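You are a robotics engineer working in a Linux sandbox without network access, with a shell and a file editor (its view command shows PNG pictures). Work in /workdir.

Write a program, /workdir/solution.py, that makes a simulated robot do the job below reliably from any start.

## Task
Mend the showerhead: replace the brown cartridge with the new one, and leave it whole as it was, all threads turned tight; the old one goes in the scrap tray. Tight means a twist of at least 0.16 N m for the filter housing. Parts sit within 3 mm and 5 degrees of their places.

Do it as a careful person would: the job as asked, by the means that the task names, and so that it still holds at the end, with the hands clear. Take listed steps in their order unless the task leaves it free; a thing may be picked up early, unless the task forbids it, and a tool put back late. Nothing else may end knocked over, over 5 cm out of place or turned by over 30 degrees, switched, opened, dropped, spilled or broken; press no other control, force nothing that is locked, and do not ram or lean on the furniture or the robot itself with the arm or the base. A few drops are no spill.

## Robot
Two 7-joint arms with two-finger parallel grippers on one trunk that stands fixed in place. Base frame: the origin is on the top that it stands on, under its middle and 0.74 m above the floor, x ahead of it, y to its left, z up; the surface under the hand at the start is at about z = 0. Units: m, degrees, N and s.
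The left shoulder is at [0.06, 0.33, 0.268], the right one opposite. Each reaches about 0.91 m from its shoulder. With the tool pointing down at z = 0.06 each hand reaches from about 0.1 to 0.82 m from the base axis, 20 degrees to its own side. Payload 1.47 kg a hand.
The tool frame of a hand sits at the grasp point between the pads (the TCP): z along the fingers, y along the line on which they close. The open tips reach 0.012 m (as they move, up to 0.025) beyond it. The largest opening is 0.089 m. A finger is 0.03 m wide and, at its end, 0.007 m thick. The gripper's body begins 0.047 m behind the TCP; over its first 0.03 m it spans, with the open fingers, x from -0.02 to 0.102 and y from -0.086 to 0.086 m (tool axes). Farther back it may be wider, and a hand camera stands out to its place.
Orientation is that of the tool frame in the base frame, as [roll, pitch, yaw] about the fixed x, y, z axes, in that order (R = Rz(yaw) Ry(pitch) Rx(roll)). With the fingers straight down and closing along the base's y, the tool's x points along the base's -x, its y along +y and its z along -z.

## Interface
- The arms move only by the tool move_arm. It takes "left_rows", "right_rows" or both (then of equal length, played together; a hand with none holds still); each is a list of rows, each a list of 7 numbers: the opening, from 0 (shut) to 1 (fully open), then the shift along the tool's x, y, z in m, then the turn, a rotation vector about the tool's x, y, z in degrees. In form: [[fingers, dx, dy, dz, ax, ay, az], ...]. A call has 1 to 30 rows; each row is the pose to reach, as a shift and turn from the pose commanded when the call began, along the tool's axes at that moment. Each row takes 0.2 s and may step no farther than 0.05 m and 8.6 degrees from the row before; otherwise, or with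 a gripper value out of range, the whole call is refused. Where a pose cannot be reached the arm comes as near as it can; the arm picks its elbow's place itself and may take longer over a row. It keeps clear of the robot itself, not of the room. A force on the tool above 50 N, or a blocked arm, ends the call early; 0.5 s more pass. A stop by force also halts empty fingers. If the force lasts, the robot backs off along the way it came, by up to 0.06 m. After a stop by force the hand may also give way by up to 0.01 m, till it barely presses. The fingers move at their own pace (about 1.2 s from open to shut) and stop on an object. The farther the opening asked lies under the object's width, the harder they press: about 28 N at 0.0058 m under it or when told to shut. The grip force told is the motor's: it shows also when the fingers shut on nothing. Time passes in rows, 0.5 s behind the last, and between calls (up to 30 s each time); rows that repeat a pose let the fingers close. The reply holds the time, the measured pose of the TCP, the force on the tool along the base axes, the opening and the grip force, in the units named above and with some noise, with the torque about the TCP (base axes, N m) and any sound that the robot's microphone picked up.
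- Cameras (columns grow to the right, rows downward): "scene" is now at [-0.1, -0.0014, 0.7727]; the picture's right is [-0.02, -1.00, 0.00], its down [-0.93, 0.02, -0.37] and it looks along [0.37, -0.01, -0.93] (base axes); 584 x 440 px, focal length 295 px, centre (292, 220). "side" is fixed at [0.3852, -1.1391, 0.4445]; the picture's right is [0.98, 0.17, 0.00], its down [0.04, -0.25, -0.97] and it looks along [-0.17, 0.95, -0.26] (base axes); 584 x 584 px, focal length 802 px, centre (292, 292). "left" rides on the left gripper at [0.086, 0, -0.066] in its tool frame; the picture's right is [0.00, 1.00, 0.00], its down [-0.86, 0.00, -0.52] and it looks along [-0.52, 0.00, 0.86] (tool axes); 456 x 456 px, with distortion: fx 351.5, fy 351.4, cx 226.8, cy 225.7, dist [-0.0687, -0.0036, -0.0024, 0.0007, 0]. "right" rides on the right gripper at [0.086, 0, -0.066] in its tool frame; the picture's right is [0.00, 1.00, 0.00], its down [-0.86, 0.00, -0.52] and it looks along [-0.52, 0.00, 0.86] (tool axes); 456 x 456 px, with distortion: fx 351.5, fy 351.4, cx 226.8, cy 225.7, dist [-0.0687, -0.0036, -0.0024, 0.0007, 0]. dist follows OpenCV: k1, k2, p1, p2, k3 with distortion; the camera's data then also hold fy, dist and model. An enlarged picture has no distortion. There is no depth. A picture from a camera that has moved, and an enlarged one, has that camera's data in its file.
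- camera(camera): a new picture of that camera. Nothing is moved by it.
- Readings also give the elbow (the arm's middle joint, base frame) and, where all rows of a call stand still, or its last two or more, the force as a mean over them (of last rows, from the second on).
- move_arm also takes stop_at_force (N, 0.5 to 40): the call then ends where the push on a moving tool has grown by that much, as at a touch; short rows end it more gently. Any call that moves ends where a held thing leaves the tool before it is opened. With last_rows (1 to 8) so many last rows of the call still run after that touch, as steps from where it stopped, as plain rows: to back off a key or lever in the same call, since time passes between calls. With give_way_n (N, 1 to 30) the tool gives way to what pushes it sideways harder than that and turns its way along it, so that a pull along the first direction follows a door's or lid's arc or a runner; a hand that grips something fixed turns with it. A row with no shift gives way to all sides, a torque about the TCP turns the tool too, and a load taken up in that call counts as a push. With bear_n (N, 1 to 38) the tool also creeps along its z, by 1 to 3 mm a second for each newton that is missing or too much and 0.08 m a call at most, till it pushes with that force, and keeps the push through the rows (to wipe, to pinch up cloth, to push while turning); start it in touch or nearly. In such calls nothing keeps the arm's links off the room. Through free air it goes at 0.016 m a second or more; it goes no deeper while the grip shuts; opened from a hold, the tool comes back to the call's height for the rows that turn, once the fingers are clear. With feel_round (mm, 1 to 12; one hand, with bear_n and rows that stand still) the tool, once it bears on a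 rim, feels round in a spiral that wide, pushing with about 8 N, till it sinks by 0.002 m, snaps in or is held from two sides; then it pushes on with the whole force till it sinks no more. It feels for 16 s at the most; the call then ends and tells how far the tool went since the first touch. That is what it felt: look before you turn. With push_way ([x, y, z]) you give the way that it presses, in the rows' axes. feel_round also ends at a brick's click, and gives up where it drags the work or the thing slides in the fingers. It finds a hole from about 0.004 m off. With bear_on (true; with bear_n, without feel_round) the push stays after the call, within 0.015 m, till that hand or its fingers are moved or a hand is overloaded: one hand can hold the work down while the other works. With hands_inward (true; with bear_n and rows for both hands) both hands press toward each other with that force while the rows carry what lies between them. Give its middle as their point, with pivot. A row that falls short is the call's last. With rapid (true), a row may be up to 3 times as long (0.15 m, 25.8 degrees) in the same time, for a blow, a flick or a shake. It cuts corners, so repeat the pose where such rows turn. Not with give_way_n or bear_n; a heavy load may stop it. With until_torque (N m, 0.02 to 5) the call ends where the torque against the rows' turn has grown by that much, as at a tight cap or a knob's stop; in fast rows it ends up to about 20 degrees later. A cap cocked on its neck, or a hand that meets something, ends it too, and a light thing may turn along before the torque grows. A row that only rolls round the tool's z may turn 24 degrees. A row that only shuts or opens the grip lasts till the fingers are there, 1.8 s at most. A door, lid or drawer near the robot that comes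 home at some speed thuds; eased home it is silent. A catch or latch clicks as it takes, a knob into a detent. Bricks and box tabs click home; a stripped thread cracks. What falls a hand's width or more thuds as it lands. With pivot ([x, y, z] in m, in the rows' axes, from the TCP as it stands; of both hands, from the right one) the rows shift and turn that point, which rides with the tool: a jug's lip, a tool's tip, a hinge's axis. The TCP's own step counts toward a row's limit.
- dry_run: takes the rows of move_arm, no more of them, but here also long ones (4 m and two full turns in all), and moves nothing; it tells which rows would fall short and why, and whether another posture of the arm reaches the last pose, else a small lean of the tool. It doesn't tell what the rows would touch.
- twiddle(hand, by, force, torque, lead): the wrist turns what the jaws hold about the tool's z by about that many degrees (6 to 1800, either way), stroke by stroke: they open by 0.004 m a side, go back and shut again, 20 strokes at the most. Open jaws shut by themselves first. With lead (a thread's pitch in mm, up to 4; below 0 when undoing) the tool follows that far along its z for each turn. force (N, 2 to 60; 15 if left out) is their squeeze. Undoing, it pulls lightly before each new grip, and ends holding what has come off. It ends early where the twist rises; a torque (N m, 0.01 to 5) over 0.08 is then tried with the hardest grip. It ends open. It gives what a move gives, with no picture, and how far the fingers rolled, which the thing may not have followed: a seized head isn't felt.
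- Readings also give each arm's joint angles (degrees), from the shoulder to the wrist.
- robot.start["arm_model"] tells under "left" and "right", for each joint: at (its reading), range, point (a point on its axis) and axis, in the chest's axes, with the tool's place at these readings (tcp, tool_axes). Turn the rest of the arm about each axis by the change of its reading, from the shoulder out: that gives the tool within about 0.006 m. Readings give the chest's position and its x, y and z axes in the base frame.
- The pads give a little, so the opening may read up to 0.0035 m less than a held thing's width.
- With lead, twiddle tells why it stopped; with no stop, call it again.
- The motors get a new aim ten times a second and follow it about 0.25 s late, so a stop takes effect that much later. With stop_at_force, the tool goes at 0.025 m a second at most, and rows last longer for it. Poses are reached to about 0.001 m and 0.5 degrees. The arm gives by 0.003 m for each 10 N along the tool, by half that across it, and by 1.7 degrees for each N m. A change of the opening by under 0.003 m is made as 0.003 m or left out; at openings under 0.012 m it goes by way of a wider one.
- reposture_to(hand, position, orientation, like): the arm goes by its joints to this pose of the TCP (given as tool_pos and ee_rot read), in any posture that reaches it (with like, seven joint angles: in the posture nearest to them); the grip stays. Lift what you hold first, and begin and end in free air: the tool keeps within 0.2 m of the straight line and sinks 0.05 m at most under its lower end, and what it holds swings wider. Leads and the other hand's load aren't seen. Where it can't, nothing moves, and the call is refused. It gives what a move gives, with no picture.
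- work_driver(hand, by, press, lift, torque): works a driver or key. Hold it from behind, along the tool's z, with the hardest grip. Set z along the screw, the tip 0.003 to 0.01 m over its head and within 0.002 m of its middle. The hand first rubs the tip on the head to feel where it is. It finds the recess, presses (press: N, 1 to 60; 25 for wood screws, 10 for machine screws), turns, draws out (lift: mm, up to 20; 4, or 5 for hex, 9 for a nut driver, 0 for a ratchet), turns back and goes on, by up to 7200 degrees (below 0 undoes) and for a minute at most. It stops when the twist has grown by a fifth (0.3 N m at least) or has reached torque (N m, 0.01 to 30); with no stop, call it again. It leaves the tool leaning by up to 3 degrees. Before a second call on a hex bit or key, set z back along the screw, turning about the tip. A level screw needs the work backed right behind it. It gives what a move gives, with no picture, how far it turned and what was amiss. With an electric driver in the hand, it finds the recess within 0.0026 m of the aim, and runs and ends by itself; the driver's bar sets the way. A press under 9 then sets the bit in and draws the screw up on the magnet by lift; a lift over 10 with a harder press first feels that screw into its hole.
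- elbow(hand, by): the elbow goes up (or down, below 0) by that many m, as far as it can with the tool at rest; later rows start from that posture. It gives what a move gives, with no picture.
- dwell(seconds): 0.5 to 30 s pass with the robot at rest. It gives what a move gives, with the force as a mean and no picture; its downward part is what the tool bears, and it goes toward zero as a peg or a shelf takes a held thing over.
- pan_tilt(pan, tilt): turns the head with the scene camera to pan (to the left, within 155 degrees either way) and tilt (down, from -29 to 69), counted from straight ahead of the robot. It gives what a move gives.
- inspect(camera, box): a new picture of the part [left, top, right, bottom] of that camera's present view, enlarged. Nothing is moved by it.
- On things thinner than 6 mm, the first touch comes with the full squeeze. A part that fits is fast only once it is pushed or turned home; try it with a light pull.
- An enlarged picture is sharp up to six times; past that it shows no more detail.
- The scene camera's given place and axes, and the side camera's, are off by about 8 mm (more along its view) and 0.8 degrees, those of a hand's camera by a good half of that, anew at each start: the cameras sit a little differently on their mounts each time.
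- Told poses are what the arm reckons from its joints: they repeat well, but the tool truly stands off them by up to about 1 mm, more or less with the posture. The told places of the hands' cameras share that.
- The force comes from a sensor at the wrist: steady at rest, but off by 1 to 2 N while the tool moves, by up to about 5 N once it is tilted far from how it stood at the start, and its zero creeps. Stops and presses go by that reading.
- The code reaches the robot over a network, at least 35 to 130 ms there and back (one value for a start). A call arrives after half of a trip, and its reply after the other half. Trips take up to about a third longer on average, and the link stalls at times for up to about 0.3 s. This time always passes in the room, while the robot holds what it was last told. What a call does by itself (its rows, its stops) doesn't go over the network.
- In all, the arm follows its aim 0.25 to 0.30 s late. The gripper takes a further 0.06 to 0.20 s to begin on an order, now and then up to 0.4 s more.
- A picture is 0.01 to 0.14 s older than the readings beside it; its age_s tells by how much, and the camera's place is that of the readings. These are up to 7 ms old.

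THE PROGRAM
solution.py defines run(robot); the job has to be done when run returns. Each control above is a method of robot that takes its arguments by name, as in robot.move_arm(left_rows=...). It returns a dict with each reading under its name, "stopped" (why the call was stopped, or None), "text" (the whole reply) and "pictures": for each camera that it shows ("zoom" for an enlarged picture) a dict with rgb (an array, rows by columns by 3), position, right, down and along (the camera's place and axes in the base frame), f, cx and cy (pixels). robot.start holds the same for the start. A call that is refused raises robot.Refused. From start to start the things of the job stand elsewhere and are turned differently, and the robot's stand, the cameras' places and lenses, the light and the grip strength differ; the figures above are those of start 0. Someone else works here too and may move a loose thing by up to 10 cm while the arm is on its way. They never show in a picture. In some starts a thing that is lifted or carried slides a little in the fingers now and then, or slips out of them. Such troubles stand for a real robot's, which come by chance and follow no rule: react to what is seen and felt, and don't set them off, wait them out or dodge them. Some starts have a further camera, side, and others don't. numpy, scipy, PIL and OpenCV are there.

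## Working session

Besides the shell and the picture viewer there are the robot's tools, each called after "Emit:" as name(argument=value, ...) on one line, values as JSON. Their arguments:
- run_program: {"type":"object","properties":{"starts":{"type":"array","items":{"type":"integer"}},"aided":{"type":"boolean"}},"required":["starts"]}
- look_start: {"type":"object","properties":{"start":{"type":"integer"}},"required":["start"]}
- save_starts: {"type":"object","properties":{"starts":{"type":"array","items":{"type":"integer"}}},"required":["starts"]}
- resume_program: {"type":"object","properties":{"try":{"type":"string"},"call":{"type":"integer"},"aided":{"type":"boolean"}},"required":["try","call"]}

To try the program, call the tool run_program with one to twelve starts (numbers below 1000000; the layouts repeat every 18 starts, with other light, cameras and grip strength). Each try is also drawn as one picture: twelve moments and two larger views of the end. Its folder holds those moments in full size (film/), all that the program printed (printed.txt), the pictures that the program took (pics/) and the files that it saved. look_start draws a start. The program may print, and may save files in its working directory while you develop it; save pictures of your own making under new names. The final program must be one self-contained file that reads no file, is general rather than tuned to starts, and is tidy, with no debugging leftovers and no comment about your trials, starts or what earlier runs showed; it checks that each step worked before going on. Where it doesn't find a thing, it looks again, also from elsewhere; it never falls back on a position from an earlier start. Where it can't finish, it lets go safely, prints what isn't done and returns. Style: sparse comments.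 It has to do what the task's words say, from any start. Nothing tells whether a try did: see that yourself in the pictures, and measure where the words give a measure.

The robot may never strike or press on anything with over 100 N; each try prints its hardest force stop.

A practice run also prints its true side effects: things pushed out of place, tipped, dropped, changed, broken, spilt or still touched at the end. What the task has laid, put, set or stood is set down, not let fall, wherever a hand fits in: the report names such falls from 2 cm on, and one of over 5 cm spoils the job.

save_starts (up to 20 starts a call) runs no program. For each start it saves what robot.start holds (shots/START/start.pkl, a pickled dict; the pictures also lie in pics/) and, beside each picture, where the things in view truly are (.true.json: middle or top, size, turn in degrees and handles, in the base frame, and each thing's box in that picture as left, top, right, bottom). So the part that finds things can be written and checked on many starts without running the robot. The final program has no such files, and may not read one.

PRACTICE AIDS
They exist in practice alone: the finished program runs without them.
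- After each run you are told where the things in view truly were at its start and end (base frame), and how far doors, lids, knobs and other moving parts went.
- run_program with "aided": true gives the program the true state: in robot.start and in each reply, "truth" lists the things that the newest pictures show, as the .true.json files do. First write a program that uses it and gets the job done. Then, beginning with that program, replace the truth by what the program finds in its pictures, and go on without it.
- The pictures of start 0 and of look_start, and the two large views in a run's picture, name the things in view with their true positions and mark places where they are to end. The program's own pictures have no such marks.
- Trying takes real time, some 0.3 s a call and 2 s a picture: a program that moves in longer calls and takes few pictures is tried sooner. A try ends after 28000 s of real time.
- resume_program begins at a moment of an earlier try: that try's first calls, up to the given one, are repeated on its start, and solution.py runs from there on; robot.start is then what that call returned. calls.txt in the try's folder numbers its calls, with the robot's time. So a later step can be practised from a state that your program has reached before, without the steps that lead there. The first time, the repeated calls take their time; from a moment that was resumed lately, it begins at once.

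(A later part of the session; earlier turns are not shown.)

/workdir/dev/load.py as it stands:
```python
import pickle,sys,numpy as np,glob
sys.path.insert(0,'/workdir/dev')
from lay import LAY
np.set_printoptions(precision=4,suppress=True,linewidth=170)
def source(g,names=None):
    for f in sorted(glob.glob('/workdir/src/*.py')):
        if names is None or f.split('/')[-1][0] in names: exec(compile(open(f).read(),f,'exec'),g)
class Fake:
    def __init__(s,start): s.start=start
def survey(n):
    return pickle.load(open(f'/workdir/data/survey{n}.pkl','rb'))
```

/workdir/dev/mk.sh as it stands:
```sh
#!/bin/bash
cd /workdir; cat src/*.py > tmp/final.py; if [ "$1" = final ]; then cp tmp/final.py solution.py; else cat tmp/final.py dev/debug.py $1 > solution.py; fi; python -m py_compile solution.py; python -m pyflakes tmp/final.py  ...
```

```bash
cd /workdir && sleep 120; cat tmp/all.txt; pgrep -f sim.py
```

```text
== layout 0
 bench None [ 0.208 -0.071]
 route left 4 1.9s [ 74. -18. -45. 117. -20. 74. -108.] [[ 76. 20. 27. 111. -43. 87. -36.]] 1
 transfer new cartridge ('left', ([ 0.1 , -0.17]), 'tilt', 30, 'swing', 'ease 0.015') 10.9s
 done 57s
== layout 1
 bench [ 0.159 -0.202] [ 0.25 -0.11]
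 done 113s
== layout 2
 bench [0.155 0.225] [ 0.16 -0.14]
 route right None 4.6s [ 84. 13. -65. 98. 19. 92. -156.] [[ -85. 10. -139. 114. -153. -75. 84.]] 2
 route right None 4.6s [ 34. -2. 9. 108. 0. 75. 36.] [[-83. -6. 107. 108. -5. 94. 156.]] 4
 done 67s
== layout 3
 bench None [ 0.109 -0.151]
 route right None 3.5s [137. -26. -76. 103. -57. 94. 108.] [[-123. 20. -93. 123. -4. 42. 60.]] 12
 done 25s
== layout 4
 bench [0.198 0.268] [0.22 0.13]
 done 38s
== layout 5
 transfer new cartridge ('right', 'spray head', 'tilt', 0, 'swing', 'ease 0.004') 2.4s
 bench None [0.049 0.172]
 transfer brown cartridge ('right', 'scrap tray', 'tilt', 15.0, 'swing', 'ease 0.003') 2.5s
 route left None 4.4s [-65. 51. 109. 150. -12. 85. 60.] [[113. -26. -95. 85. -18. 97. 60.]] 7
 route left 6 3.7s [-119. 32. 111. 119. -24. 84. 36.] [[-43. 49. 125. 146. -40. 72. -96.]] 1
 route left 5 2.2s [-44. 48. 125. 146. -40. 72. -96.] [[148. -39. -32. 153. 158. -64. -96.]] 1
 route left 4 1.8s [148. -40. -32. 153. 158. -64. -96.] [[ 130. -19. -105. 99. 148. -45. -156.]] 12
 done 69s
== layout 6
 bench None [ 0.181 -0.111]
 done 31s
== layout 7
 bench None [0.128 0.04 ]
 done 33s
== layout 8
 transfer new cartridge ('right', ([ 0.04, -0.14]), 'tilt', 30, 'swing', 'ease 0.004') 23.3s
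 bench None [0.112 0.174]
 transfer filter housing ('right', ([-0.05, 0.16]), 'tilt', 0, '', 'ease 0.008') 21.2s
 route left None 3.9s [-112. 25. 132. 151. 9. 83. 36.] [[ 71. -26. -61. 96. -39. 95. 84.]] 12
 transfer new cartridge ('right', ([0.25, 0.19]), 'tilt', 30, '', 'ease 0.004') 13.6s
 transfer new cartridge ('right', ([0.25, 0.19]), 'tilt', 30, '', 'ease 0.005') 6.7s
 route right 5 1.5s [ 85. 9. -1. 112. 0. 59. 108.] [[ -5. -33. 72. 130. 35. 66. -36.]] 1
 done 110s
== layout 9
 bench None [ 0.157 -0.002]
 transfer filter housing ('left', ([ 0.22, -0.14]), 'tilt', 0, '', 'ease 0.022') 8.4s
 done 43s
== layout 10
 transfer new cartridge ('right', 'spray head', 'tilt', 0, '', 'ease 0.027') 8.0s
 bench [0.187 0.247] [0.16 0.1 ]
 route right None 3.8s [ 18. -5. 58. 127. 6. 56. 73.] [[-107. 18. -107. 111. 1. 90. 132.]] 9
 done 123s
== layout 11
 bench None [ 0.161 -0.027]
 done 33s
== layout 12
 bench [0.123 0.178] [0.19 0.07]
 done 65s
== layout 13
 route left None 3.6s [ 28. 10. 13. 86. -2. 84. -138.] [[ -99. 13. -113. 99. 14. 91. -156.]] 5
 bench [ 0.195 -0.346] [0.25 0.13]
 route left None 4.1s [ 0. 8. 21. 106. 21. 72. -108.] [[ -86. 12. -128. 112. 17. 78. -108.]] 12
 route left 5 3.6s [ -18. -37. 2. 121. 12. 107. -132.] [[ 52. -19. 81. 113. 8. 60. -132.]] 49
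 route left None 4.0s [ 95. 5. -58. 103. 1. 78. 132.] [[-101. 11. -110. 105. -18. 75. 84.]] 3
 route left None 6.1s [ 95. 5. -58. 103. 1. 78. 132.] [[-101. 11. -110. 105. -18. 75. 84.]] 3
 route left None 4.9s [ 95. 5. -58. 103. 1. 78. 132.] [[-17. -28. 94. 131. -5. 79. -48.]] 1
 route left None 4.4s [-17. -27. 94. 131. -6. 79. -47.] [[-109. -10. -100. 102. -18. 77. -84.]] 11
 route left None 4.8s [-17. -27. 94. 131. -6. 79. -47.] [[-63. -15. 87. 99. 4. 89. -60.]] 40
 route left None 14.0s [-17. -27. 94. 131. -6. 79. -47.] [[ 4. -28. 123. 91. 10. 82. -60.]] 200
 route left None 5.2s [-17. -27. 94. 131. -6. 79. -47.] [[-17. -25. 23. 114. 18. 77. -36.]] 3
 route left 3 4.9s [-17. -27. 94. 131. -6. 79. -47.] [[ 4. -28. 123. 91. 10. 82. -60.]] 200
 route left 4 2.0s [ 24. -27. 51. 115. 10. 108. 156.] [[ -5. -29. 10. 126. 17. 72. 132.]] 8
== layout 14
 bench [0.207 0.291] [0.22 0.28]
 done 45s
== layout 15
 bench [0.169 0.213] [ 0.34 -0.11]
 route left 8 2.2s [ 92. -25. -132. 71. -18. 92. -108.] [[ 119. 30. -72. 107. 31. 66. -120.]] 1
 done 100s
== layout 16
 bench None [0.214 0.213]
 done 35s
== layout 17
 bench None [0.079 0.144]
 route left None 4.1s [-125. 38. 133. 127. -25. 93. 12.] [[ 57. -22. -87. 105. -7. 79. 84.]] 12
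 done 27s
```

```bash
cd /workdir && tail -8 tmp/sim_13.txt | cut -c1-200; cp -r src bak/src_048; dev/mk.sh; grep -c RV solution.py
```

```text
   route left None 4.4s [-17. -27.  94. 131.  -6.  79. -47.] [[-109.  -10. -100.  102.  -18.   77.  -84.]] 11
   route left None 4.8s [-17. -27.  94. 131.  -6.  79. -47.] [[-63. -15.  87.  99.   4.  89. -60.]] 40
   route left None 14.0s [-17. -27.  94. 131.  -6.  79. -47.] [[  4. -28. 123.  91.  10.  82. -60.]] 200
   route left None 5.2s [-17. -27.  94. 131.  -6.  79. -47.] [[-17. -25.  23. 114.  18.  77. -36.]] 3
   route left 3 4.9s [-17. -27.  94. 131.  -6.  79. -47.] [[  4. -28. 123.  91.  10.  82. -60.]] 200
   route left 4 2.0s [ 24. -27.  51. 115.  10. 108. 156.] [[ -5. -29.  10. 126.  17.  72. 132.]] 8
   route left None 4.2s [ 98.  -6. -52. 102. -19.  86. 108.] [[ -94.   10. -124.  122.  -12.   80.  132.]] 8
   done 126s
1808 tmp/final.py
0
```

Emit:
run_program(starts=[134,143,144,145,146,147,148,149,152,154,157,167], aided=true)

```text
start 134: the program ran to its end; ended at 967 s after 670 calls; force stops 0; side effects: none; picture: runs/048_start134/film.png
truly, at the start (base frame, m): spray head middle [0.113, 0.174, 0.028], turned -114.0 degrees; new cartridge middle [0.105, -0.004, 0.027], turned 172.0 degrees; filter housing middle [0.113, 0.174, 0.088], turned -114.0 degrees; scrap tray top [0.267, 0.385, 0.004], turned -138.0 degrees; leaflet middle [0.34, -0.036, 0.133], turned -130.0 degrees; pen pot middle [0.492, 0.258, 0.05], turned -142.0 degrees; scrap tray middle [0.267, 0.385, 0.011], turned -138.0 degrees
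truly, at the end (base frame, m): spray head middle [0.114, 0.168, 0.028], turned -49.0 degrees; new cartridge middle [0.114, 0.168, 0.051], turned -108.0 degrees; filter housing middle [0.114, 0.168, 0.088], turned 1.0 degrees; brown cartridge middle [0.268, 0.388, 0.031], turned 12.0 degrees; scrap tray top [0.267, 0.385, 0.004], turned -138.0 degrees; pen pot middle [0.492, 0.258, 0.05], turned -142.0 degrees; leaflet middle [0.34, -0.036, 0.133], turned -130.0 degrees; scrap tray middle [0.267, 0.385, 0.011], turned -138.0 degrees

start 143: the program ran to its end; ended at 958 s after 652 calls; force stops 0; side effects: none; picture: runs/048_start143/film.png
truly, at the start (base frame, m): spray head middle [0.079, 0.144, 0.028], turned -123.0 degrees; new cartridge middle [0.216, 0.087, 0.027], turned 152.0 degrees; filter housing middle [0.079, 0.144, 0.088], turned -123.0 degrees; scrap tray top [0.219, 0.329, 0.004], turned -38.0 degrees; leaflet middle [0.474, 0.186, 0.133], turned -89.0 degrees; pen pot middle [0.365, 0.53, 0.05], turned -97.0 degrees; scrap tray middle [0.219, 0.329, 0.011], turned -38.0 degrees
truly, at the end (base frame, m): spray head middle [0.082, 0.144, 0.028], turned -109.0 degrees; new cartridge middle [0.082, 0.144, 0.051], turned 158.0 degrees; vitamin cartridge middle [0.083, 0.145, 0.084], turned -97.0 degrees; strainer middle [0.082, 0.145, 0.098], turned -88.0 degrees; filter housing middle [0.082, 0.144, 0.088], turned 77.0 degrees; brown cartridge middle [0.219, 0.329, 0.031], turned 48.0 degrees; scrap tray top [0.219, 0.329, 0.004], turned -38.0 degrees; pen pot middle [0.365, 0.53, 0.05], turned -97.0 degrees; scrap tray middle [0.219, 0.329, 0.011], turned -38.0 degrees; pen pot middle [0.585, 0.83, 0.05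], turned -99.0 degrees; leaflet middle [0.474, 0.186, 0.133], turned -89.0 degrees
#280 Trying again: the new cartridge slipped out of the fingers.
#503 Trying again: the filter housing slipped out of the fingers.

start 144: the program ran to its end; ended at 811 s after 548 calls; force stops 0; side effects: none; picture: runs/048_start144/film.png
truly, at the start (base frame, m): spray head middle [0.208, -0.071, 0.028], turned -42.0 degrees; new cartridge middle [0.134, -0.234, 0.027], turned -86.0 degrees; filter housing middle [0.208, -0.071, 0.088], turned -42.0 degrees; scrap tray top [0.171, 0.155, 0.004], turned -120.0 degrees; leaflet middle [0.475, -0.182, 0.133], turned -101.0 degrees; pen pot middle [0.365, 0.13, 0.05], turned -97.0 degrees; face tissues box middle [0.585, -0.73, 0.06], turned -81.0 degrees; scrap tray middle [0.171, 0.155, 0.011], turned -120.0 degrees
truly, at the end (base frame, m): spray head middle [0.206, -0.07, 0.028], turned -33.0 degrees; new cartridge middle [0.205, -0.07, 0.051], turned -67.0 degrees; filter housing middle [0.206, -0.07, 0.088], turned 77.0 degrees; brown cartridge middle [0.171, 0.155, 0.031], turned -127.0 degrees; scrap tray top [0.171, 0.155, 0.004], turned -120.0 degrees; leaflet middle [0.475, -0.182, 0.133], turned -101.0 degrees; pen pot middle [0.365, 0.13, 0.05], turned -97.0 degrees; scrap tray middle [0.171, 0.155, 0.011], turned -120.0 degrees

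start 145: the program ran to its end; ended at 936 s after 634 calls; force stops 0; side effects: none; picture: runs/048_start145/film.png
truly, at the start (base frame, m): spray head middle [0.159, -0.202, 0.028], turned -75.0 degrees; new cartridge middle [0.246, -0.527, 0.027], turned -54.0 degrees; filter housing middle [0.159, -0.202, 0.088], turned -75.0 degrees; scrap tray top [0.171, 0.067, 0.004], turned -119.0 degrees; pen pot middle [0.365, 0.03, 0.05], turned -97.0 degrees; leaflet middle [0.475, -0.295, 0.133], turned -95.0 degrees
truly, at the end (base frame, m): spray head middle [0.161, -0.203, 0.028], turned -73.0 degrees; new cartridge middle [0.161, -0.203, 0.051], turned 56.0 degrees; vitamin cartridge middle [0.161, -0.203, 0.084], turned -89.0 degrees; strainer middle [0.161, -0.203, 0.098], turned -89.0 degrees; filter housing middle [0.161, -0.203, 0.088], turned 74.0 degrees; brown cartridge middle [0.177, 0.065, 0.031], turned -15.0 degrees; scrap tray top [0.171, 0.067, 0.004], turned -119.0 degrees; pen pot middle [0.365, 0.03, 0.05], turned -97.0 degrees; leaflet middle [0.475, -0.295, 0.133], turned -95.0 degrees; scrap tray middle [0.171, 0.067, 0.011], turned -119.0 degrees

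start 146: the program ran to its end; ended at 924 s after 618 calls; force stops 0; side effects: none; picture: runs/048_start146/film.png
truly, at the start (base frame, m): spray head middle [0.155, 0.225, 0.028], turned -91.0 degrees; new cartridge middle [0.247, 0.025, 0.027], turned -167.0 degrees; filter housing middle [0.155, 0.225, 0.088], turned -91.0 degrees; scrap tray top [0.226, 0.478, 0.004], turned -87.0 degrees; pen pot middle [0.365, 0.53, 0.05], turned -97.0 degrees; leaflet middle [0.418, 0.227, 0.133], turned -89.0 degrees; scrap tray middle [0.226, 0.478, 0.011], turned -87.0 degrees
truly, at the end (base frame, m): spray head middle [0.155, 0.227, 0.028], turned 74.0 degrees; new cartridge middle [0.154, 0.226, 0.051], turned 111.0 degrees; filter housing middle [0.155, 0.227, 0.088], turned -126.0 degrees; brown cartridge middle [0.226, 0.476, 0.031], turned 145.0 degrees; scrap tray top [0.226, 0.478, 0.004], turned -87.0 degrees; leaflet middle [0.418, 0.227, 0.133], turned -89.0 degrees; scrap tray middle [0.226, 0.478, 0.011], turned -87.0 degrees; pen pot middle [0.585, 0.83, 0.05], turned -99.0 degrees; pen pot middle [0.365, 0.53, 0.05], turned -97.0 degrees

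start 147: the program ran to its end; ended at 761 s after 533 calls; force stops 0; side effects: none; picture: runs/048_start147/film.png
truly, at the start (base frame, m): spray head middle [0.109, -0.151, 0.028], turned -122.0 degrees; new cartridge middle [0.254, -0.403, 0.027], turned 122.0 degrees; filter housing middle [0.109, -0.151, 0.088], turned -122.0 degrees; scrap tray top [0.211, 0.051, 0.004], turned -57.0 degrees; pen pot middle [0.365, 0.03, 0.05], turned -97.0 degrees; leaflet middle [0.469, -0.258, 0.133], turned -96.0 degrees; scrap tray middle [0.211, 0.051, 0.011], turned -57.0 degrees
truly, at the end (base frame, m): spray head middle [0.109, -0.15, 0.028], turned -113.0 degrees; new cartridge middle [0.109, -0.15, 0.051], turned -35.0 degrees; filter housing middle [0.109, -0.15, 0.088], turned -177.0 degrees; brown cartridge middle [0.212, 0.052, 0.031], turned -27.0 degrees; scrap tray top [0.211, 0.051, 0.004], turned -57.0 degrees; leaflet middle [0.469, -0.258, 0.133], turned -96.0 degrees; scrap tray middle [0.211, 0.051, 0.011], turned -57.0 degrees; pen pot middle [0.365, 0.03, 0.05], turned -97.0 degrees

start 148: the program ran to its end; ended at 948 s after 618 calls; force stops 0; side effects: none; picture: runs/048_start148/film.png
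truly, at the start (base frame, m): spray head middle [0.198, 0.268, 0.028], turned -129.0 degrees; new cartridge middle [0.098, 0.121, 0.027], turned -39.0 degrees; filter housing middle [0.198, 0.268, 0.088], turned -129.0 degrees; pen pot middle [0.365, 0.53, 0.05], turned -97.0 degrees; leaflet middle [0.442, 0.195, 0.133], turned -83.0 degrees; face tissues box middle [0.585, -0.33, 0.06], turned -81.0 degrees; scrap tray middle [0.095, 0.516, 0.011], turned -79.0 degrees
truly, at the end (base frame, m): spray head middle [0.197, 0.271, 0.028], turned 126.0 degrees; new cartridge middle [0.197, 0.271, 0.051], turned -131.0 degrees; filter housing middle [0.197, 0.271, 0.088], turned -92.0 degrees; brown cartridge middle [0.095, 0.517, 0.031], turned 60.0 degrees; pen pot middle [0.365, 0.53, 0.05], turned -97.0 degrees; leaflet middle [0.442, 0.195, 0.133], turned -83.0 degrees; pen pot middle [0.585, 0.83, 0.05], turned -99.0 degrees; scrap tray middle [0.095, 0.516, 0.011], turned -79.0 degrees

start 149: the program ran to its end; ended at 1150 s after 770 calls; force stops 0; side effects: none; picture: runs/048_start149/film.png
truly, at the start (base frame, m): spray head middle [0.049, 0.172, 0.028], turned -120.0 degrees; new cartridge middle [0.154, 0.02, 0.027], turned -168.0 degrees; filter housing middle [0.049, 0.172, 0.088], turned -120.0 degrees; scrap tray top [0.29, 0.368, 0.004], turned -118.0 degrees; pen pot middle [0.421, 0.187, 0.05], turned -142.0 degrees; leaflet middle [0.278, -0.091, 0.133], turned -140.0 degrees; scrap tray middle [0.29, 0.368, 0.011], turned -118.0 degrees
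truly, at the end (base frame, m): spray head middle [0.045, 0.166, 0.028], turned -20.0 degrees; new cartridge middle [0.045, 0.166, 0.051], turned -10.0 degrees; vitamin cartridge middle [0.045, 0.166, 0.084], turned -42.0 degrees; strainer middle [0.044, 0.166, 0.098], turned -43.0 degrees; filter housing middle [0.045, 0.166, 0.088], turned 82.0 degrees; brown cartridge middle [0.292, 0.37, 0.031], turned 22.0 degrees; scrap tray top [0.29, 0.368, 0.004], turned -118.0 degrees; pen pot middle [0.421, 0.187, 0.05], turned -142.0 degrees; leaflet middle [0.278, -0.091, 0.133], turned -140.0 degrees; scrap tray middle [0.29, 0.368, 0.011], turned -118.0 degrees; pen pot middle [0.788, 0.244, 0.05], turned -144.0 degrees
#397 Trying again: the left arm found no route.
#403 Trying again: the left arm found no route.

start 152: the program ran to its end; ended at 1463 s after 990 calls; force stops 0; side effects: none; picture: runs/048_start152/film.png
truly, at the start (base frame, m): spray head middle [0.112, 0.174, 0.028], turned -114.0 degrees; new cartridge middle [0.105, -0.004, 0.027], turned 172.0 degrees; filter housing middle [0.112, 0.174, 0.088], turned -114.0 degrees; scrap tray top [0.267, 0.385, 0.004], turned -138.0 degrees; leaflet middle [0.34, -0.036, 0.133], turned -130.0 degrees; pen pot middle [0.492, 0.258, 0.05], turned -142.0 degrees; scrap tray middle [0.267, 0.385, 0.011], turned -138.0 degrees
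truly, at the end (base frame, m): spray head middle [0.113, 0.179, 0.028], turned -101.0 degrees; new cartridge middle [0.112, 0.178, 0.051], turned -95.0 degrees; vitamin cartridge middle [0.113, 0.178, 0.084], turned -96.0 degrees; strainer middle [0.112, 0.178, 0.098], turned -87.0 degrees; filter housing middle [0.113, 0.179, 0.088], turned 63.0 degrees; brown cartridge middle [0.268, 0.385, 0.031], turned -3.0 degrees; scrap tray top [0.267, 0.385, 0.004], turned -138.0 degrees; pen pot middle [0.492, 0.258, 0.05], turned -142.0 degrees; pen pot middle [0.859, 0.315, 0.05], turned -144.0 degrees; leaflet middle [0.34, -0.036, 0.133], turned -130.0 degrees; scrap tray middle [0.267, 0.385, 0.011], turned -138.0 degrees
#324 Trying again: the left arm found no route.
#332 Trying again: the left arm found no route.
#487 Trying again: the new cartridge slipped out of the fingers.

start 154: the program ran to its end; ended at 968 s after 663 calls; force stops 0; side effects: none; picture: runs/048_start154/film.png
truly, at the start (base frame, m): spray head middle [0.187, 0.247, 0.028], turned -71.0 degrees; new cartridge middle [0.276, 0.002, 0.027], turned -178.0 degrees; filter housing middle [0.187, 0.247, 0.088], turned -71.0 degrees; pen pot middle [0.365, 0.53, 0.05], turned -97.0 degrees; leaflet middle [0.475, 0.18, 0.133], turned -82.0 degrees; scrap tray middle [0.21, 0.478, 0.011], turned -102.0 degrees
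truly, at the end (base frame, m): spray head middle [0.189, 0.245, 0.028], turned 7.0 degrees; new cartridge middle [0.189, 0.244, 0.051], turned -47.0 degrees; filter housing middle [0.189, 0.245, 0.088], turned 157.0 degrees; brown cartridge middle [0.208, 0.48, 0.031], turned 51.0 degrees; scrap tray top [0.21, 0.478, 0.004], turned -102.0 degrees; leaflet middle [0.475, 0.18, 0.133], turned -82.0 degrees; pen pot middle [0.365, 0.53, 0.05], turned -97.0 degrees; pen pot middle [0.585, 0.83, 0.05], turned -99.0 degrees; scrap tray middle [0.21, 0.478, 0.011], turned -102.0 degrees

start 157: the program ran to its end; ended at 1031 s after 716 calls; force stops 0; side effects: none; picture: runs/048_start157/film.png
truly, at the start (base frame, m): spray head middle [0.195, -0.346, 0.028], turned -107.0 degrees; new cartridge middle [0.2, -0.459, 0.027], turned -6.0 degrees; filter housing middle [0.195, -0.346, 0.088], turned -107.0 degrees; scrap tray top [0.136, -0.121, 0.004], turned 12.0 degrees; pen pot middle [0.365, 0.03, 0.05], turned -97.0 degrees; leaflet middle [0.459, -0.3, 0.133], turned -107.0 degrees; scrap tray middle [0.136, -0.121, 0.011], turned 12.0 degrees
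truly, at the end (base frame, m): spray head middle [0.195, -0.345, 0.028], turned -113.0 degrees; new cartridge middle [0.195, -0.345, 0.051], turned -38.0 degrees; filter housing middle [0.195, -0.345, 0.088], turned -33.0 degrees; brown cartridge middle [0.136, -0.121, 0.031], turned 57.0 degrees; scrap tray top [0.136, -0.121, 0.004], turned 12.0 degrees; leaflet middle [0.459, -0.3, 0.133], turned -107.0 degrees; scrap tray middle [0.136, -0.121, 0.011], turned 12.0 degrees

start 167: the program ran to its end; ended at 1256 s after 725 calls; force stops 0; side effects: none; picture: runs/048_start167/film.png
truly, at the start (base frame, m): spray head middle [0.049, 0.172, 0.028], turned -120.0 degrees; new cartridge middle [0.154, 0.02, 0.027], turned -168.0 degrees; filter housing middle [0.049, 0.172, 0.088], turned -120.0 degrees; scrap tray top [0.29, 0.368, 0.004], turned -118.0 degrees; pen pot middle [0.421, 0.187, 0.05], turned -142.0 degrees; leaflet middle [0.278, -0.091, 0.133], turned -140.0 degrees; pen pot middle [0.789, 0.244, 0.05], turned -144.0 degrees; scrap tray middle [0.29, 0.368, 0.011], turned -118.0 degrees
truly, at the end (base frame, m): spray head middle [0.048, 0.173, 0.028], turned -112.0 degrees; new cartridge middle [0.048, 0.173, 0.051], turned 170.0 degrees; vitamin cartridge middle [0.048, 0.173, 0.084], turned -88.0 degrees; strainer middle [0.047, 0.173, 0.098], turned -90.0 degrees; filter housing middle [0.048, 0.173, 0.088], turned 51.0 degrees; brown cartridge middle [0.29, 0.37, 0.031], turned -127.0 degrees; scrap tray top [0.29, 0.368, 0.004], turned -118.0 degrees; leaflet middle [0.278, -0.091, 0.133], turned -140.0 degrees; pen pot middle [0.421, 0.187, 0.05], turned -142.0 degrees; scrap tray middle [0.29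, 0.368, 0.011], turned -118.0 degrees
#267 Trying again: the left arm found no route.
#386 Trying again: the left arm found no route.
#398 Trying again: the left arm found no route.
#405 Trying again: the left arm found no route.
#484 Trying again: the right arm found no route.
#489 Trying again: the right arm found no route.
#494 Trying again: the right arm found no route.
```

```bash
cd /workdir && for s in 149 167 152; do echo == $s; grep -v "held\|twist\|land\|locate" runs/048_start$s/log.txt | grep -B7 -A3 "Trying again: the .* arm" | sed 's/array//g; s/  */ /g' | cut -c1-210 | head -60; done
```

```text
== 149
#387 route left 6 1.1s
#396 REFUSED reposture_to it found no way there; nothing moved left L [145.7, -38.3, -34.5, 150.7, 139.3, -49.5, -95.2] R [89.2, 29.0, 25.2, 69.9, -10.4, 87.1, -155.3] like [148.7, -38.0, -32.8, 151.7, 158.1, -
#396 route left None [([146., -38., -34., 151., 139., -50., -95.]), ([ 89., 29., 25., 70., -10., 87., -155.])] [149. -38. -33. 152. 158. -63. -96.] 1 6.3s
#396 route right None [([146., -38., -34., 151., 139., -50., -95.]), ([ 89., 29., 25., 70., -10., 87., -155.])] [ 71. 52. -57. 48. 45. 110. 12.] 1 5.8s
#396 route left 2 0.0s
#397 REFUSED reposture_to it found no way there; nothing moved left L [145.7, -38.3, -34.5, 150.7, 139.3, -49.5, -95.2] R [89.2, 29.0, 25.2, 69.9, -10.4, 87.1, -155.3] like [148.7, -38.0, -32.8, 151.7, 158.1, -
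#397 route left None [([146., -38., -34., 151., 139., -50., -95.]), ([ 89., 29., 25., 70., -10., 87., -155.])] [149. -38. -33. 152. 158. -63. -96.] 1 29.6s
#397 Trying again: the left arm found no route.
#399 transfer new cartridge ('left', 'spray head', 'tilt', 0, 'swing', 'ease 0.010', ([-415.]), ([0.1923])) 0.2s
#399 route right None [([146., -38., -35., 151., 139., -49., -95.]), ([ 89., 29., 25., 70., -10., 87., -155.])] [ 71. 52. -57. 48. 45. 110. 12.] 1 3.6s
#399 route right None [([146., -38., -35., 151., 139., -49., -95.]), ([ 89., 29., 25., 70., -10., 87., -155.])] [ 71. 52. -57. 48. 45. 110. 12.] 1 5.8s
--
#399 route right None [([146., -38., -35., 151., 139., -49., -95.]), ([ 89., 29., 25., 70., -10., 87., -155.])] [ 71. 52. -57. 48. 45. 110. 12.] 1 5.3s
#399 route left 3 0.0s
#402 REFUSED reposture_to it found no way there; nothing moved left L [140.6, -53.1, -43.3, 148.8, 145.3, -69.3, -134.4] R [89.2, 29.0, 25.2, 69.9, -10.4, 87.1, -155.3] like [148.7, -38.0, -32.8, 151.7, 158.1, 
#402 route left None [([ 141., -53., -43., 149., 145., -69., -134.]), ([ 89., 29., 25., 70., -10., 87., -155.])] [ 149. -38. -33. 152. 158. -63. -132.] 1 6.0s
#402 route left 2 0.0s
#403 REFUSED reposture_to it found no way there; nothing moved left L [140.6, -53.1, -43.3, 148.8, 145.3, -69.3, -134.4] R [89.2, 29.0, 25.2, 69.9, -10.4, 87.1, -155.3] like [148.7, -38.0, -32.8, 151.7, 158.1, 
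#403 route left None [([ 141., -53., -43., 149., 145., -69., -134.]), ([ 89., 29., 25., 70., -10., 87., -155.])] [ 149. -38. -33. 152. 158. -63. -132.] 1 27.5s
#403 Trying again: the left arm found no route.
#405 transfer new cartridge ('left', 'spray head', 'tilt', 0, '', 'ease 0.009', ([-434., -434., -421., -408., -408., -408.]), ([0.209, 0.113, 0.113, 0.113, 0.066, 0.19 ])) 0.2s
#405 route right None [([ 141., -53., -43., 149., 145., -69., -134.]), ([ 89., 29., 25., 70., -10., 87., -155.])] [ 71. 52. -57. 48. 45. 110. 12.] 1 5.7s
#430 route left 4 0.1s
== 167
#242 route right 3 0.1s
#251 begin right [ 0.283 0.1956 0.1897 -312. 15. ] dq 0.0 ease 0.018 None
#251 route left None [([ 142., -43., -113., 76., -34., 94., -154.]), ([49., 36., 24., 74., -8., 86., 24.])] [133. 16. -44. 137. 151. -62. 144.] 1 6.5s
#251 route right None [([ 142., -43., -113., 76., -34., 94., -154.]), ([49., 36., 24., 74., -8., 86., 24.])] [ 87. 13. 73. 86. -15. 87. 36.] 200 17.2s
#251 route left 7 7.1s
#267 REFUSED reposture_to it found no way there; nothing moved left L [127.6, 11.7, -43.4, 133.3, 136.3, -53.0, 127.1] R [49.0, 36.4, 23.9, 73.7, -8.2, 86.5, 23.9] like [132.5, 16.3, -43.8, 136.8, 151.2, -61.8,
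#267 route left None [([128., 12., -43., 133., 136., -53., 127.]), ([49., 36., 24., 74., -8., 86., 24.])] [133. 16. -44. 137. 151. -62. 144.] 1 26.9s
#267 Trying again: the left arm found no route.
#273 route left None [([128., 8., -44., 133., 135., -55., 127.]), ([49., 36., 24., 74., -8., 86., 24.])] [ 102. -20. -103. 107. 142. -73. 108.] 12 4.4s
#273 route left 5 1.4s
#283 begin right [ 0.2831 0.1956 0.1898 -312. 15. ] dq 0.0 ease 0.018 None
--
#369 route right 6 8.6s
#377 route left 4 0.3s
#385 REFUSED reposture_to it found no way there; nothing moved left L [121.6, 10.6, -92.5, 121.8, -150.5, -68.9, 16.5] R [35.6, -62.8, 13.6, 145.8, 22.8, 86.6, 131.5] like [147.6, 30.3, -95.1, 122.3, -146.3, -6
#385 route left None [([ 122., 11., -92., 122., -150., -69., 16.]), ([ 36., -63., 14., 146., 23., 87., 132.])] [ 148. 30. -95. 122. -146. -65. 0.] 1 5.9s
#385 route left 2 0.0s
#386 REFUSED reposture_to it found no way there; nothing moved left L [121.6, 10.6, -92.5, 121.8, -150.5, -68.9, 16.5] R [35.6, -62.8, 13.6, 145.8, 22.8, 86.6, 131.5] like [147.6, 30.3, -95.1, 122.3, -146.3, -6
#386 route left None [([ 122., 11., -92., 122., -150., -69., 16.]), ([ 36., -63., 14., 146., 23., 87., 132.])] [ 148. 30. -95. 122. -146. -65. 0.] 1 27.4s
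#386 Trying again: the left arm found no route.
#390 transfer new cartridge ('left', 'spray head', 'tilt', 0, '', 'ease 0.024', ([144., 144., 144., 168., 192., 192., 192.]), ([0.19 , 0.042, 0.113, 0.113, 0.113, 0.066, 0.19 ])) 3.5s
#391 route left 2 0.0s
#397 REFUSED reposture_to it found no way there; nothing moved left L [-6.8, -23.1, 55.6, 122.0, -147.2, -65.6, 3.0] R [35.5, -62.4, 13.4, 145.6, 22.9, 86.7, 131.4] like [-32.4, -30.3, 84.9, 122.3, -146.3, -65.
#397 route left None [([ -7., -23., 56., 122., -147., -66., 3.]), ([ 36., -62., 13., 146., 23., 87., 131.])] [ -32. -30. 85. 122. -146. -65. 0.] 1 5.9s
#397 route left 2 0.0s
#398 REFUSED reposture_to it found no way there; nothing moved left L [-6.8, -23.1, 55.6, 122.0, -147.2, -65.6, 3.0] R [35.5, -62.4, 13.4, 145.6, 22.9, 86.7, 131.4] like [-32.4, -30.3, 84.9, 122.3, -146.3, -65.
#398 route left None [([ -7., -23., 56., 122., -147., -66., 3.]), ([ 36., -62., 13., 146., 23., 87., 131.])] [ -32. -30. 85. 122. -146. -65. 0.] 1 26.3s
#398 Trying again: the left arm found no route.
#402 transfer new cartridge ('left', 'spray head', 'tilt', 0, '', 'ease 0.011', ([132., 132., 132., 150., 168., 168., 168.]), ([0.19 , 0.042, 0.113, 0.113, 0.113, 0.066, 0.19 ])) 3.4s
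#403 route left 2 0.0s
#404 REFUSED reposture_to it found no way there; nothing moved left L [-6.6, -23.2, 55.4, 122.0, -147.2, -65.6, 3.0] R [35.5, -62.7, 13.7, 145.7, 22.8, 86.5, 131.4] like [-34.6, -42.9, 79.2, 124.2, -135.4, -72.
#404 route left None [([ -7., -23., 55., 122., -147., -66., 3.]), ([ 36., -63., 14., 146., 23., 86., 131.])] [ -35. -43. 79. 124. -135. -72. -24.] 1 6.1s
#404 route left 2 0.0s
#405 REFUSED reposture_to it found no way there; nothing moved left L [-6.6, -23.2, 55.4, 122.0, -147.2, -65.6, 3.0] R [35.5, -62.7, 13.7, 145.7, 22.8, 86.5, 131.4] like [-34.6, -42.9, 79.2, 124.2, -135.4, -72.
#405 route left None [([ -7., -23., 55., 122., -147., -66., 3.]), ([ 36., -63., 14., 146., 23., 86., 131.])] [ -35. -43. 79. 124. -135. -72. -24.] 1 25.4s
#405 Trying again: the left arm found no route.
#409 transfer new cartridge ('left', 'spray head', 'tilt', 0, '', 'ease 0.009', ([156., 156., 156., 186., 216., 216., 216.]), ([0.19 , 0.042, 0.113, 0.113, 0.113, 0.066, 0.19 ])) 2.8s
#410 route right 5 3.8s
#414 REFUSED reposture_to it found no way there; nothing moved right L [-6.6, -23.2, 55.4, 122.0, -147.2, -65.6, 3.0] R [48.0, -44.3, 47.2, 152.2, -41.4, 112.4, 123.3] like [64.2, -43.1, 57.2, 168.9, -66.5, 127
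--
#432 transfer new cartridge ('left', 'spray head', 'tilt', 0, '', 'ease 0.021', ([-564., -564., -522., -480., -480., -480.]), ([0.042, 0.113, 0.113, 0.113, 0.066, 0.19 ])) 0.2s
#457 route left 2 0.0s
#460 begin left [ 0.2798 0.1902 0.1899 -528. 0.1 ] dq 1.0 ease 0.031 None
#476 transfer vitamin cartridge ('right', 'spray head', 'tilt', 0, '', 'ease 0.014', ([60., 60., 60., 54., 48., 48., 48.]), ([0.19 , 0.0265, 0.1195, 0.1195, 0.1195, 0.0985, 0.19 ])) 0.7s
#477 route left 4 0.1s
#484 route right None [([105., -29., -61., 101., -28., 74., 9.]), ([ 35., -33., 87., 107., 13., 95., 130.])] [ 58. 15. 24. 106. -7. 60. 24.] 1 5.6s
#484 route right None [([105., -29., -61., 101., -28., 74., 9.]), ([ 35., -33., 87., 107., 13., 95., 130.])] [ 58. 15. 24. 106. -7. 60. 24.] 1 27.8s
#484 Trying again: the right arm found no route.
#488 transfer vitamin cartridge ('right', 'spray head', 'tilt', 0, '', 'ease 0.014', ([60., 60., 60., 42., 24., 24., 24.]), ([0.19 , 0.0265, 0.1195, 0.1195, 0.1195, 0.0985, 0.19 ])) 0.6s
#489 route right None [([104., -29., -61., 102., -28., 74., 9.]), ([ 35., -33., 87., 107., 13., 95., 130.])] [ 26. 25. 61. 106. -24. 64. 36.] 1 5.7s
#489 route right None [([104., -29., -61., 102., -28., 74., 9.]), ([ 35., -33., 87., 107., 13., 95., 130.])] [ 26. 25. 61. 106. -24. 64. 36.] 1 25.7s
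#489 Trying again: the right arm found no route.
#493 transfer vitamin cartridge ('right', 'spray head', 'tilt', 0, '', 'ease 0.014', ([60., 60., 60., 54., 48., 48., 48.]), ([0.19 , 0.0265, 0.1195, 0.1195, 0.1195, 0.0985, 0.19 ])) 0.5s
#494 route right None [([104., -29., -61., 102., -28., 74., 9.]), ([ 35., -33., 87., 107., 13., 95., 130.])] [111. 16. -35. 106. 10. 61. 12.] 1 5.3s
#494 route right None [([104., -29., -61., 102., -28., 74., 9.]), ([ 35., -33., 87., 107., 13., 95., 130.])] [111. 16. -35. 106. 10. 61. 12.] 1 24.5s
#494 Trying again: the right arm found no route.
#498 transfer vitamin cartridge ('right', 'spray head', 'tilt', 0, '', 'ease 0.009', ([12., 12., 12., 18., 24., 24., 24.]), ([0.19 , 0.0265, 0.1195, 0.1195, 0.1195, 0.0985, 0.19 ])) 0.5s
#499 route right 9 4.6s
#512 begin right [ 0.1582 0.1912 0.1898 -347.8998 0.1 ] dq 1.0 ease 0.009 None
== 152
#310 route left None [([ 105., -29., -115., 80., 142., -72., 39.]), ([ 75., 44., -22., 73., 44., 103., 37.])] [149. -32. -37. 152. 150. -70. 156.] 1 6.1s
#310 route right None [([ 105., -29., -115., 80., 142., -72., 39.]), ([ 75., 44., -22., 73., 44., 103., 37.])] [ -47. -18. -152. 89. -33. 97. 132.] 4 4.7s
#310 route right None [([ 105., -29., -115., 80., 142., -72., 39.]), ([ 75., 44., -22., 73., 44., 103., 37.])] [ -47. -18. -152. 89. -33. 97. 132.] 4 6.8s
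#310 route right 5 1.7s
#318 route left 3 0.1s
#324 REFUSED reposture_to it found no way there; nothing moved left L [124.3, -21.5, -39.5, 144.9, 145.7, -72.4, 147.7] R [70.3, 29.3, 49.4, 67.9, 5.4, 101.7, -108.0] like [148.8, -31.8, -37.3, 151.7, 150.3, -7
#324 route left None [([124., -22., -40., 145., 146., -72., 148.]), ([ 70., 29., 49., 68., 5., 102., -108.])] [149. -32. -37. 152. 150. -70. 156.] 1 27.3s
#324 Trying again: the left arm found no route.
#330 route right None [([124., -21., -41., 144., 146., -72., 146.]), ([ 70., 29., 49., 68., 5., 102., -108.])] [-48. -28. 78. 86. 32. 95. -36.] 9 4.1s
#330 route right None [([124., -21., -41., 144., 146., -72., 146.]), ([ 70., 29., 49., 68., 5., 102., -108.])] [-48. -28. 78. 86. 32. 95. -36.] 11 6.3s
#330 route left 2 0.0s
#331 REFUSED reposture_to it found no way there; nothing moved left L [124.4, -21.1, -40.7, 144.1, 146.4, -72.4, 146.0] R [70.3, 29.3, 49.4, 67.8, 5.4, 101.7, -108.0] like [128.7, -25.6, -23.7, 150.4, 156.8, -6
#331 route left None [([124., -21., -41., 144., 146., -72., 146.]), ([ 70., 29., 49., 68., 5., 102., -108.])] [129. -26. -24. 150. 157. -66. 144.] 1 5.6s
#331 route right None [([124., -21., -41., 144., 146., -72., 146.]), ([ 70., 29., 49., 68., 5., 102., -108.])] [ -57. -14. -146. 84. 149. -61. -132.] 4 4.9s
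#331 route right None [([124., -21., -41., 144., 146., -72., 146.]), ([ 70., 29., 49., 68., 5., 102., -108.])] [-36. -27. 71. 94. 9. 85. 60.] 5 6.2s
#331 route left 2 0.0s
#332 REFUSED reposture_to it found no way there; nothing moved left L [124.4, -21.1, -40.7, 144.1, 146.4, -72.4, 146.0] R [70.3, 29.3, 49.4, 67.8, 5.4, 101.7, -108.0] like [128.7, -25.6, -23.7, 150.4, 156.8, -6
#332 route left None [([124., -21., -41., 144., 146., -72., 146.]), ([ 70., 29., 49., 68., 5., 102., -108.])] [129. -26. -24. 150. 157. -66. 144.] 1 28.0s
#332 Trying again: the left arm found no route.
#338 route left 3 0.1s
#341 route right 3 0.1s
#347 begin right [ 0.104 0.1726 0.1907 -155.9528 15.3001] dq 0.0 ease 0.003 None
```

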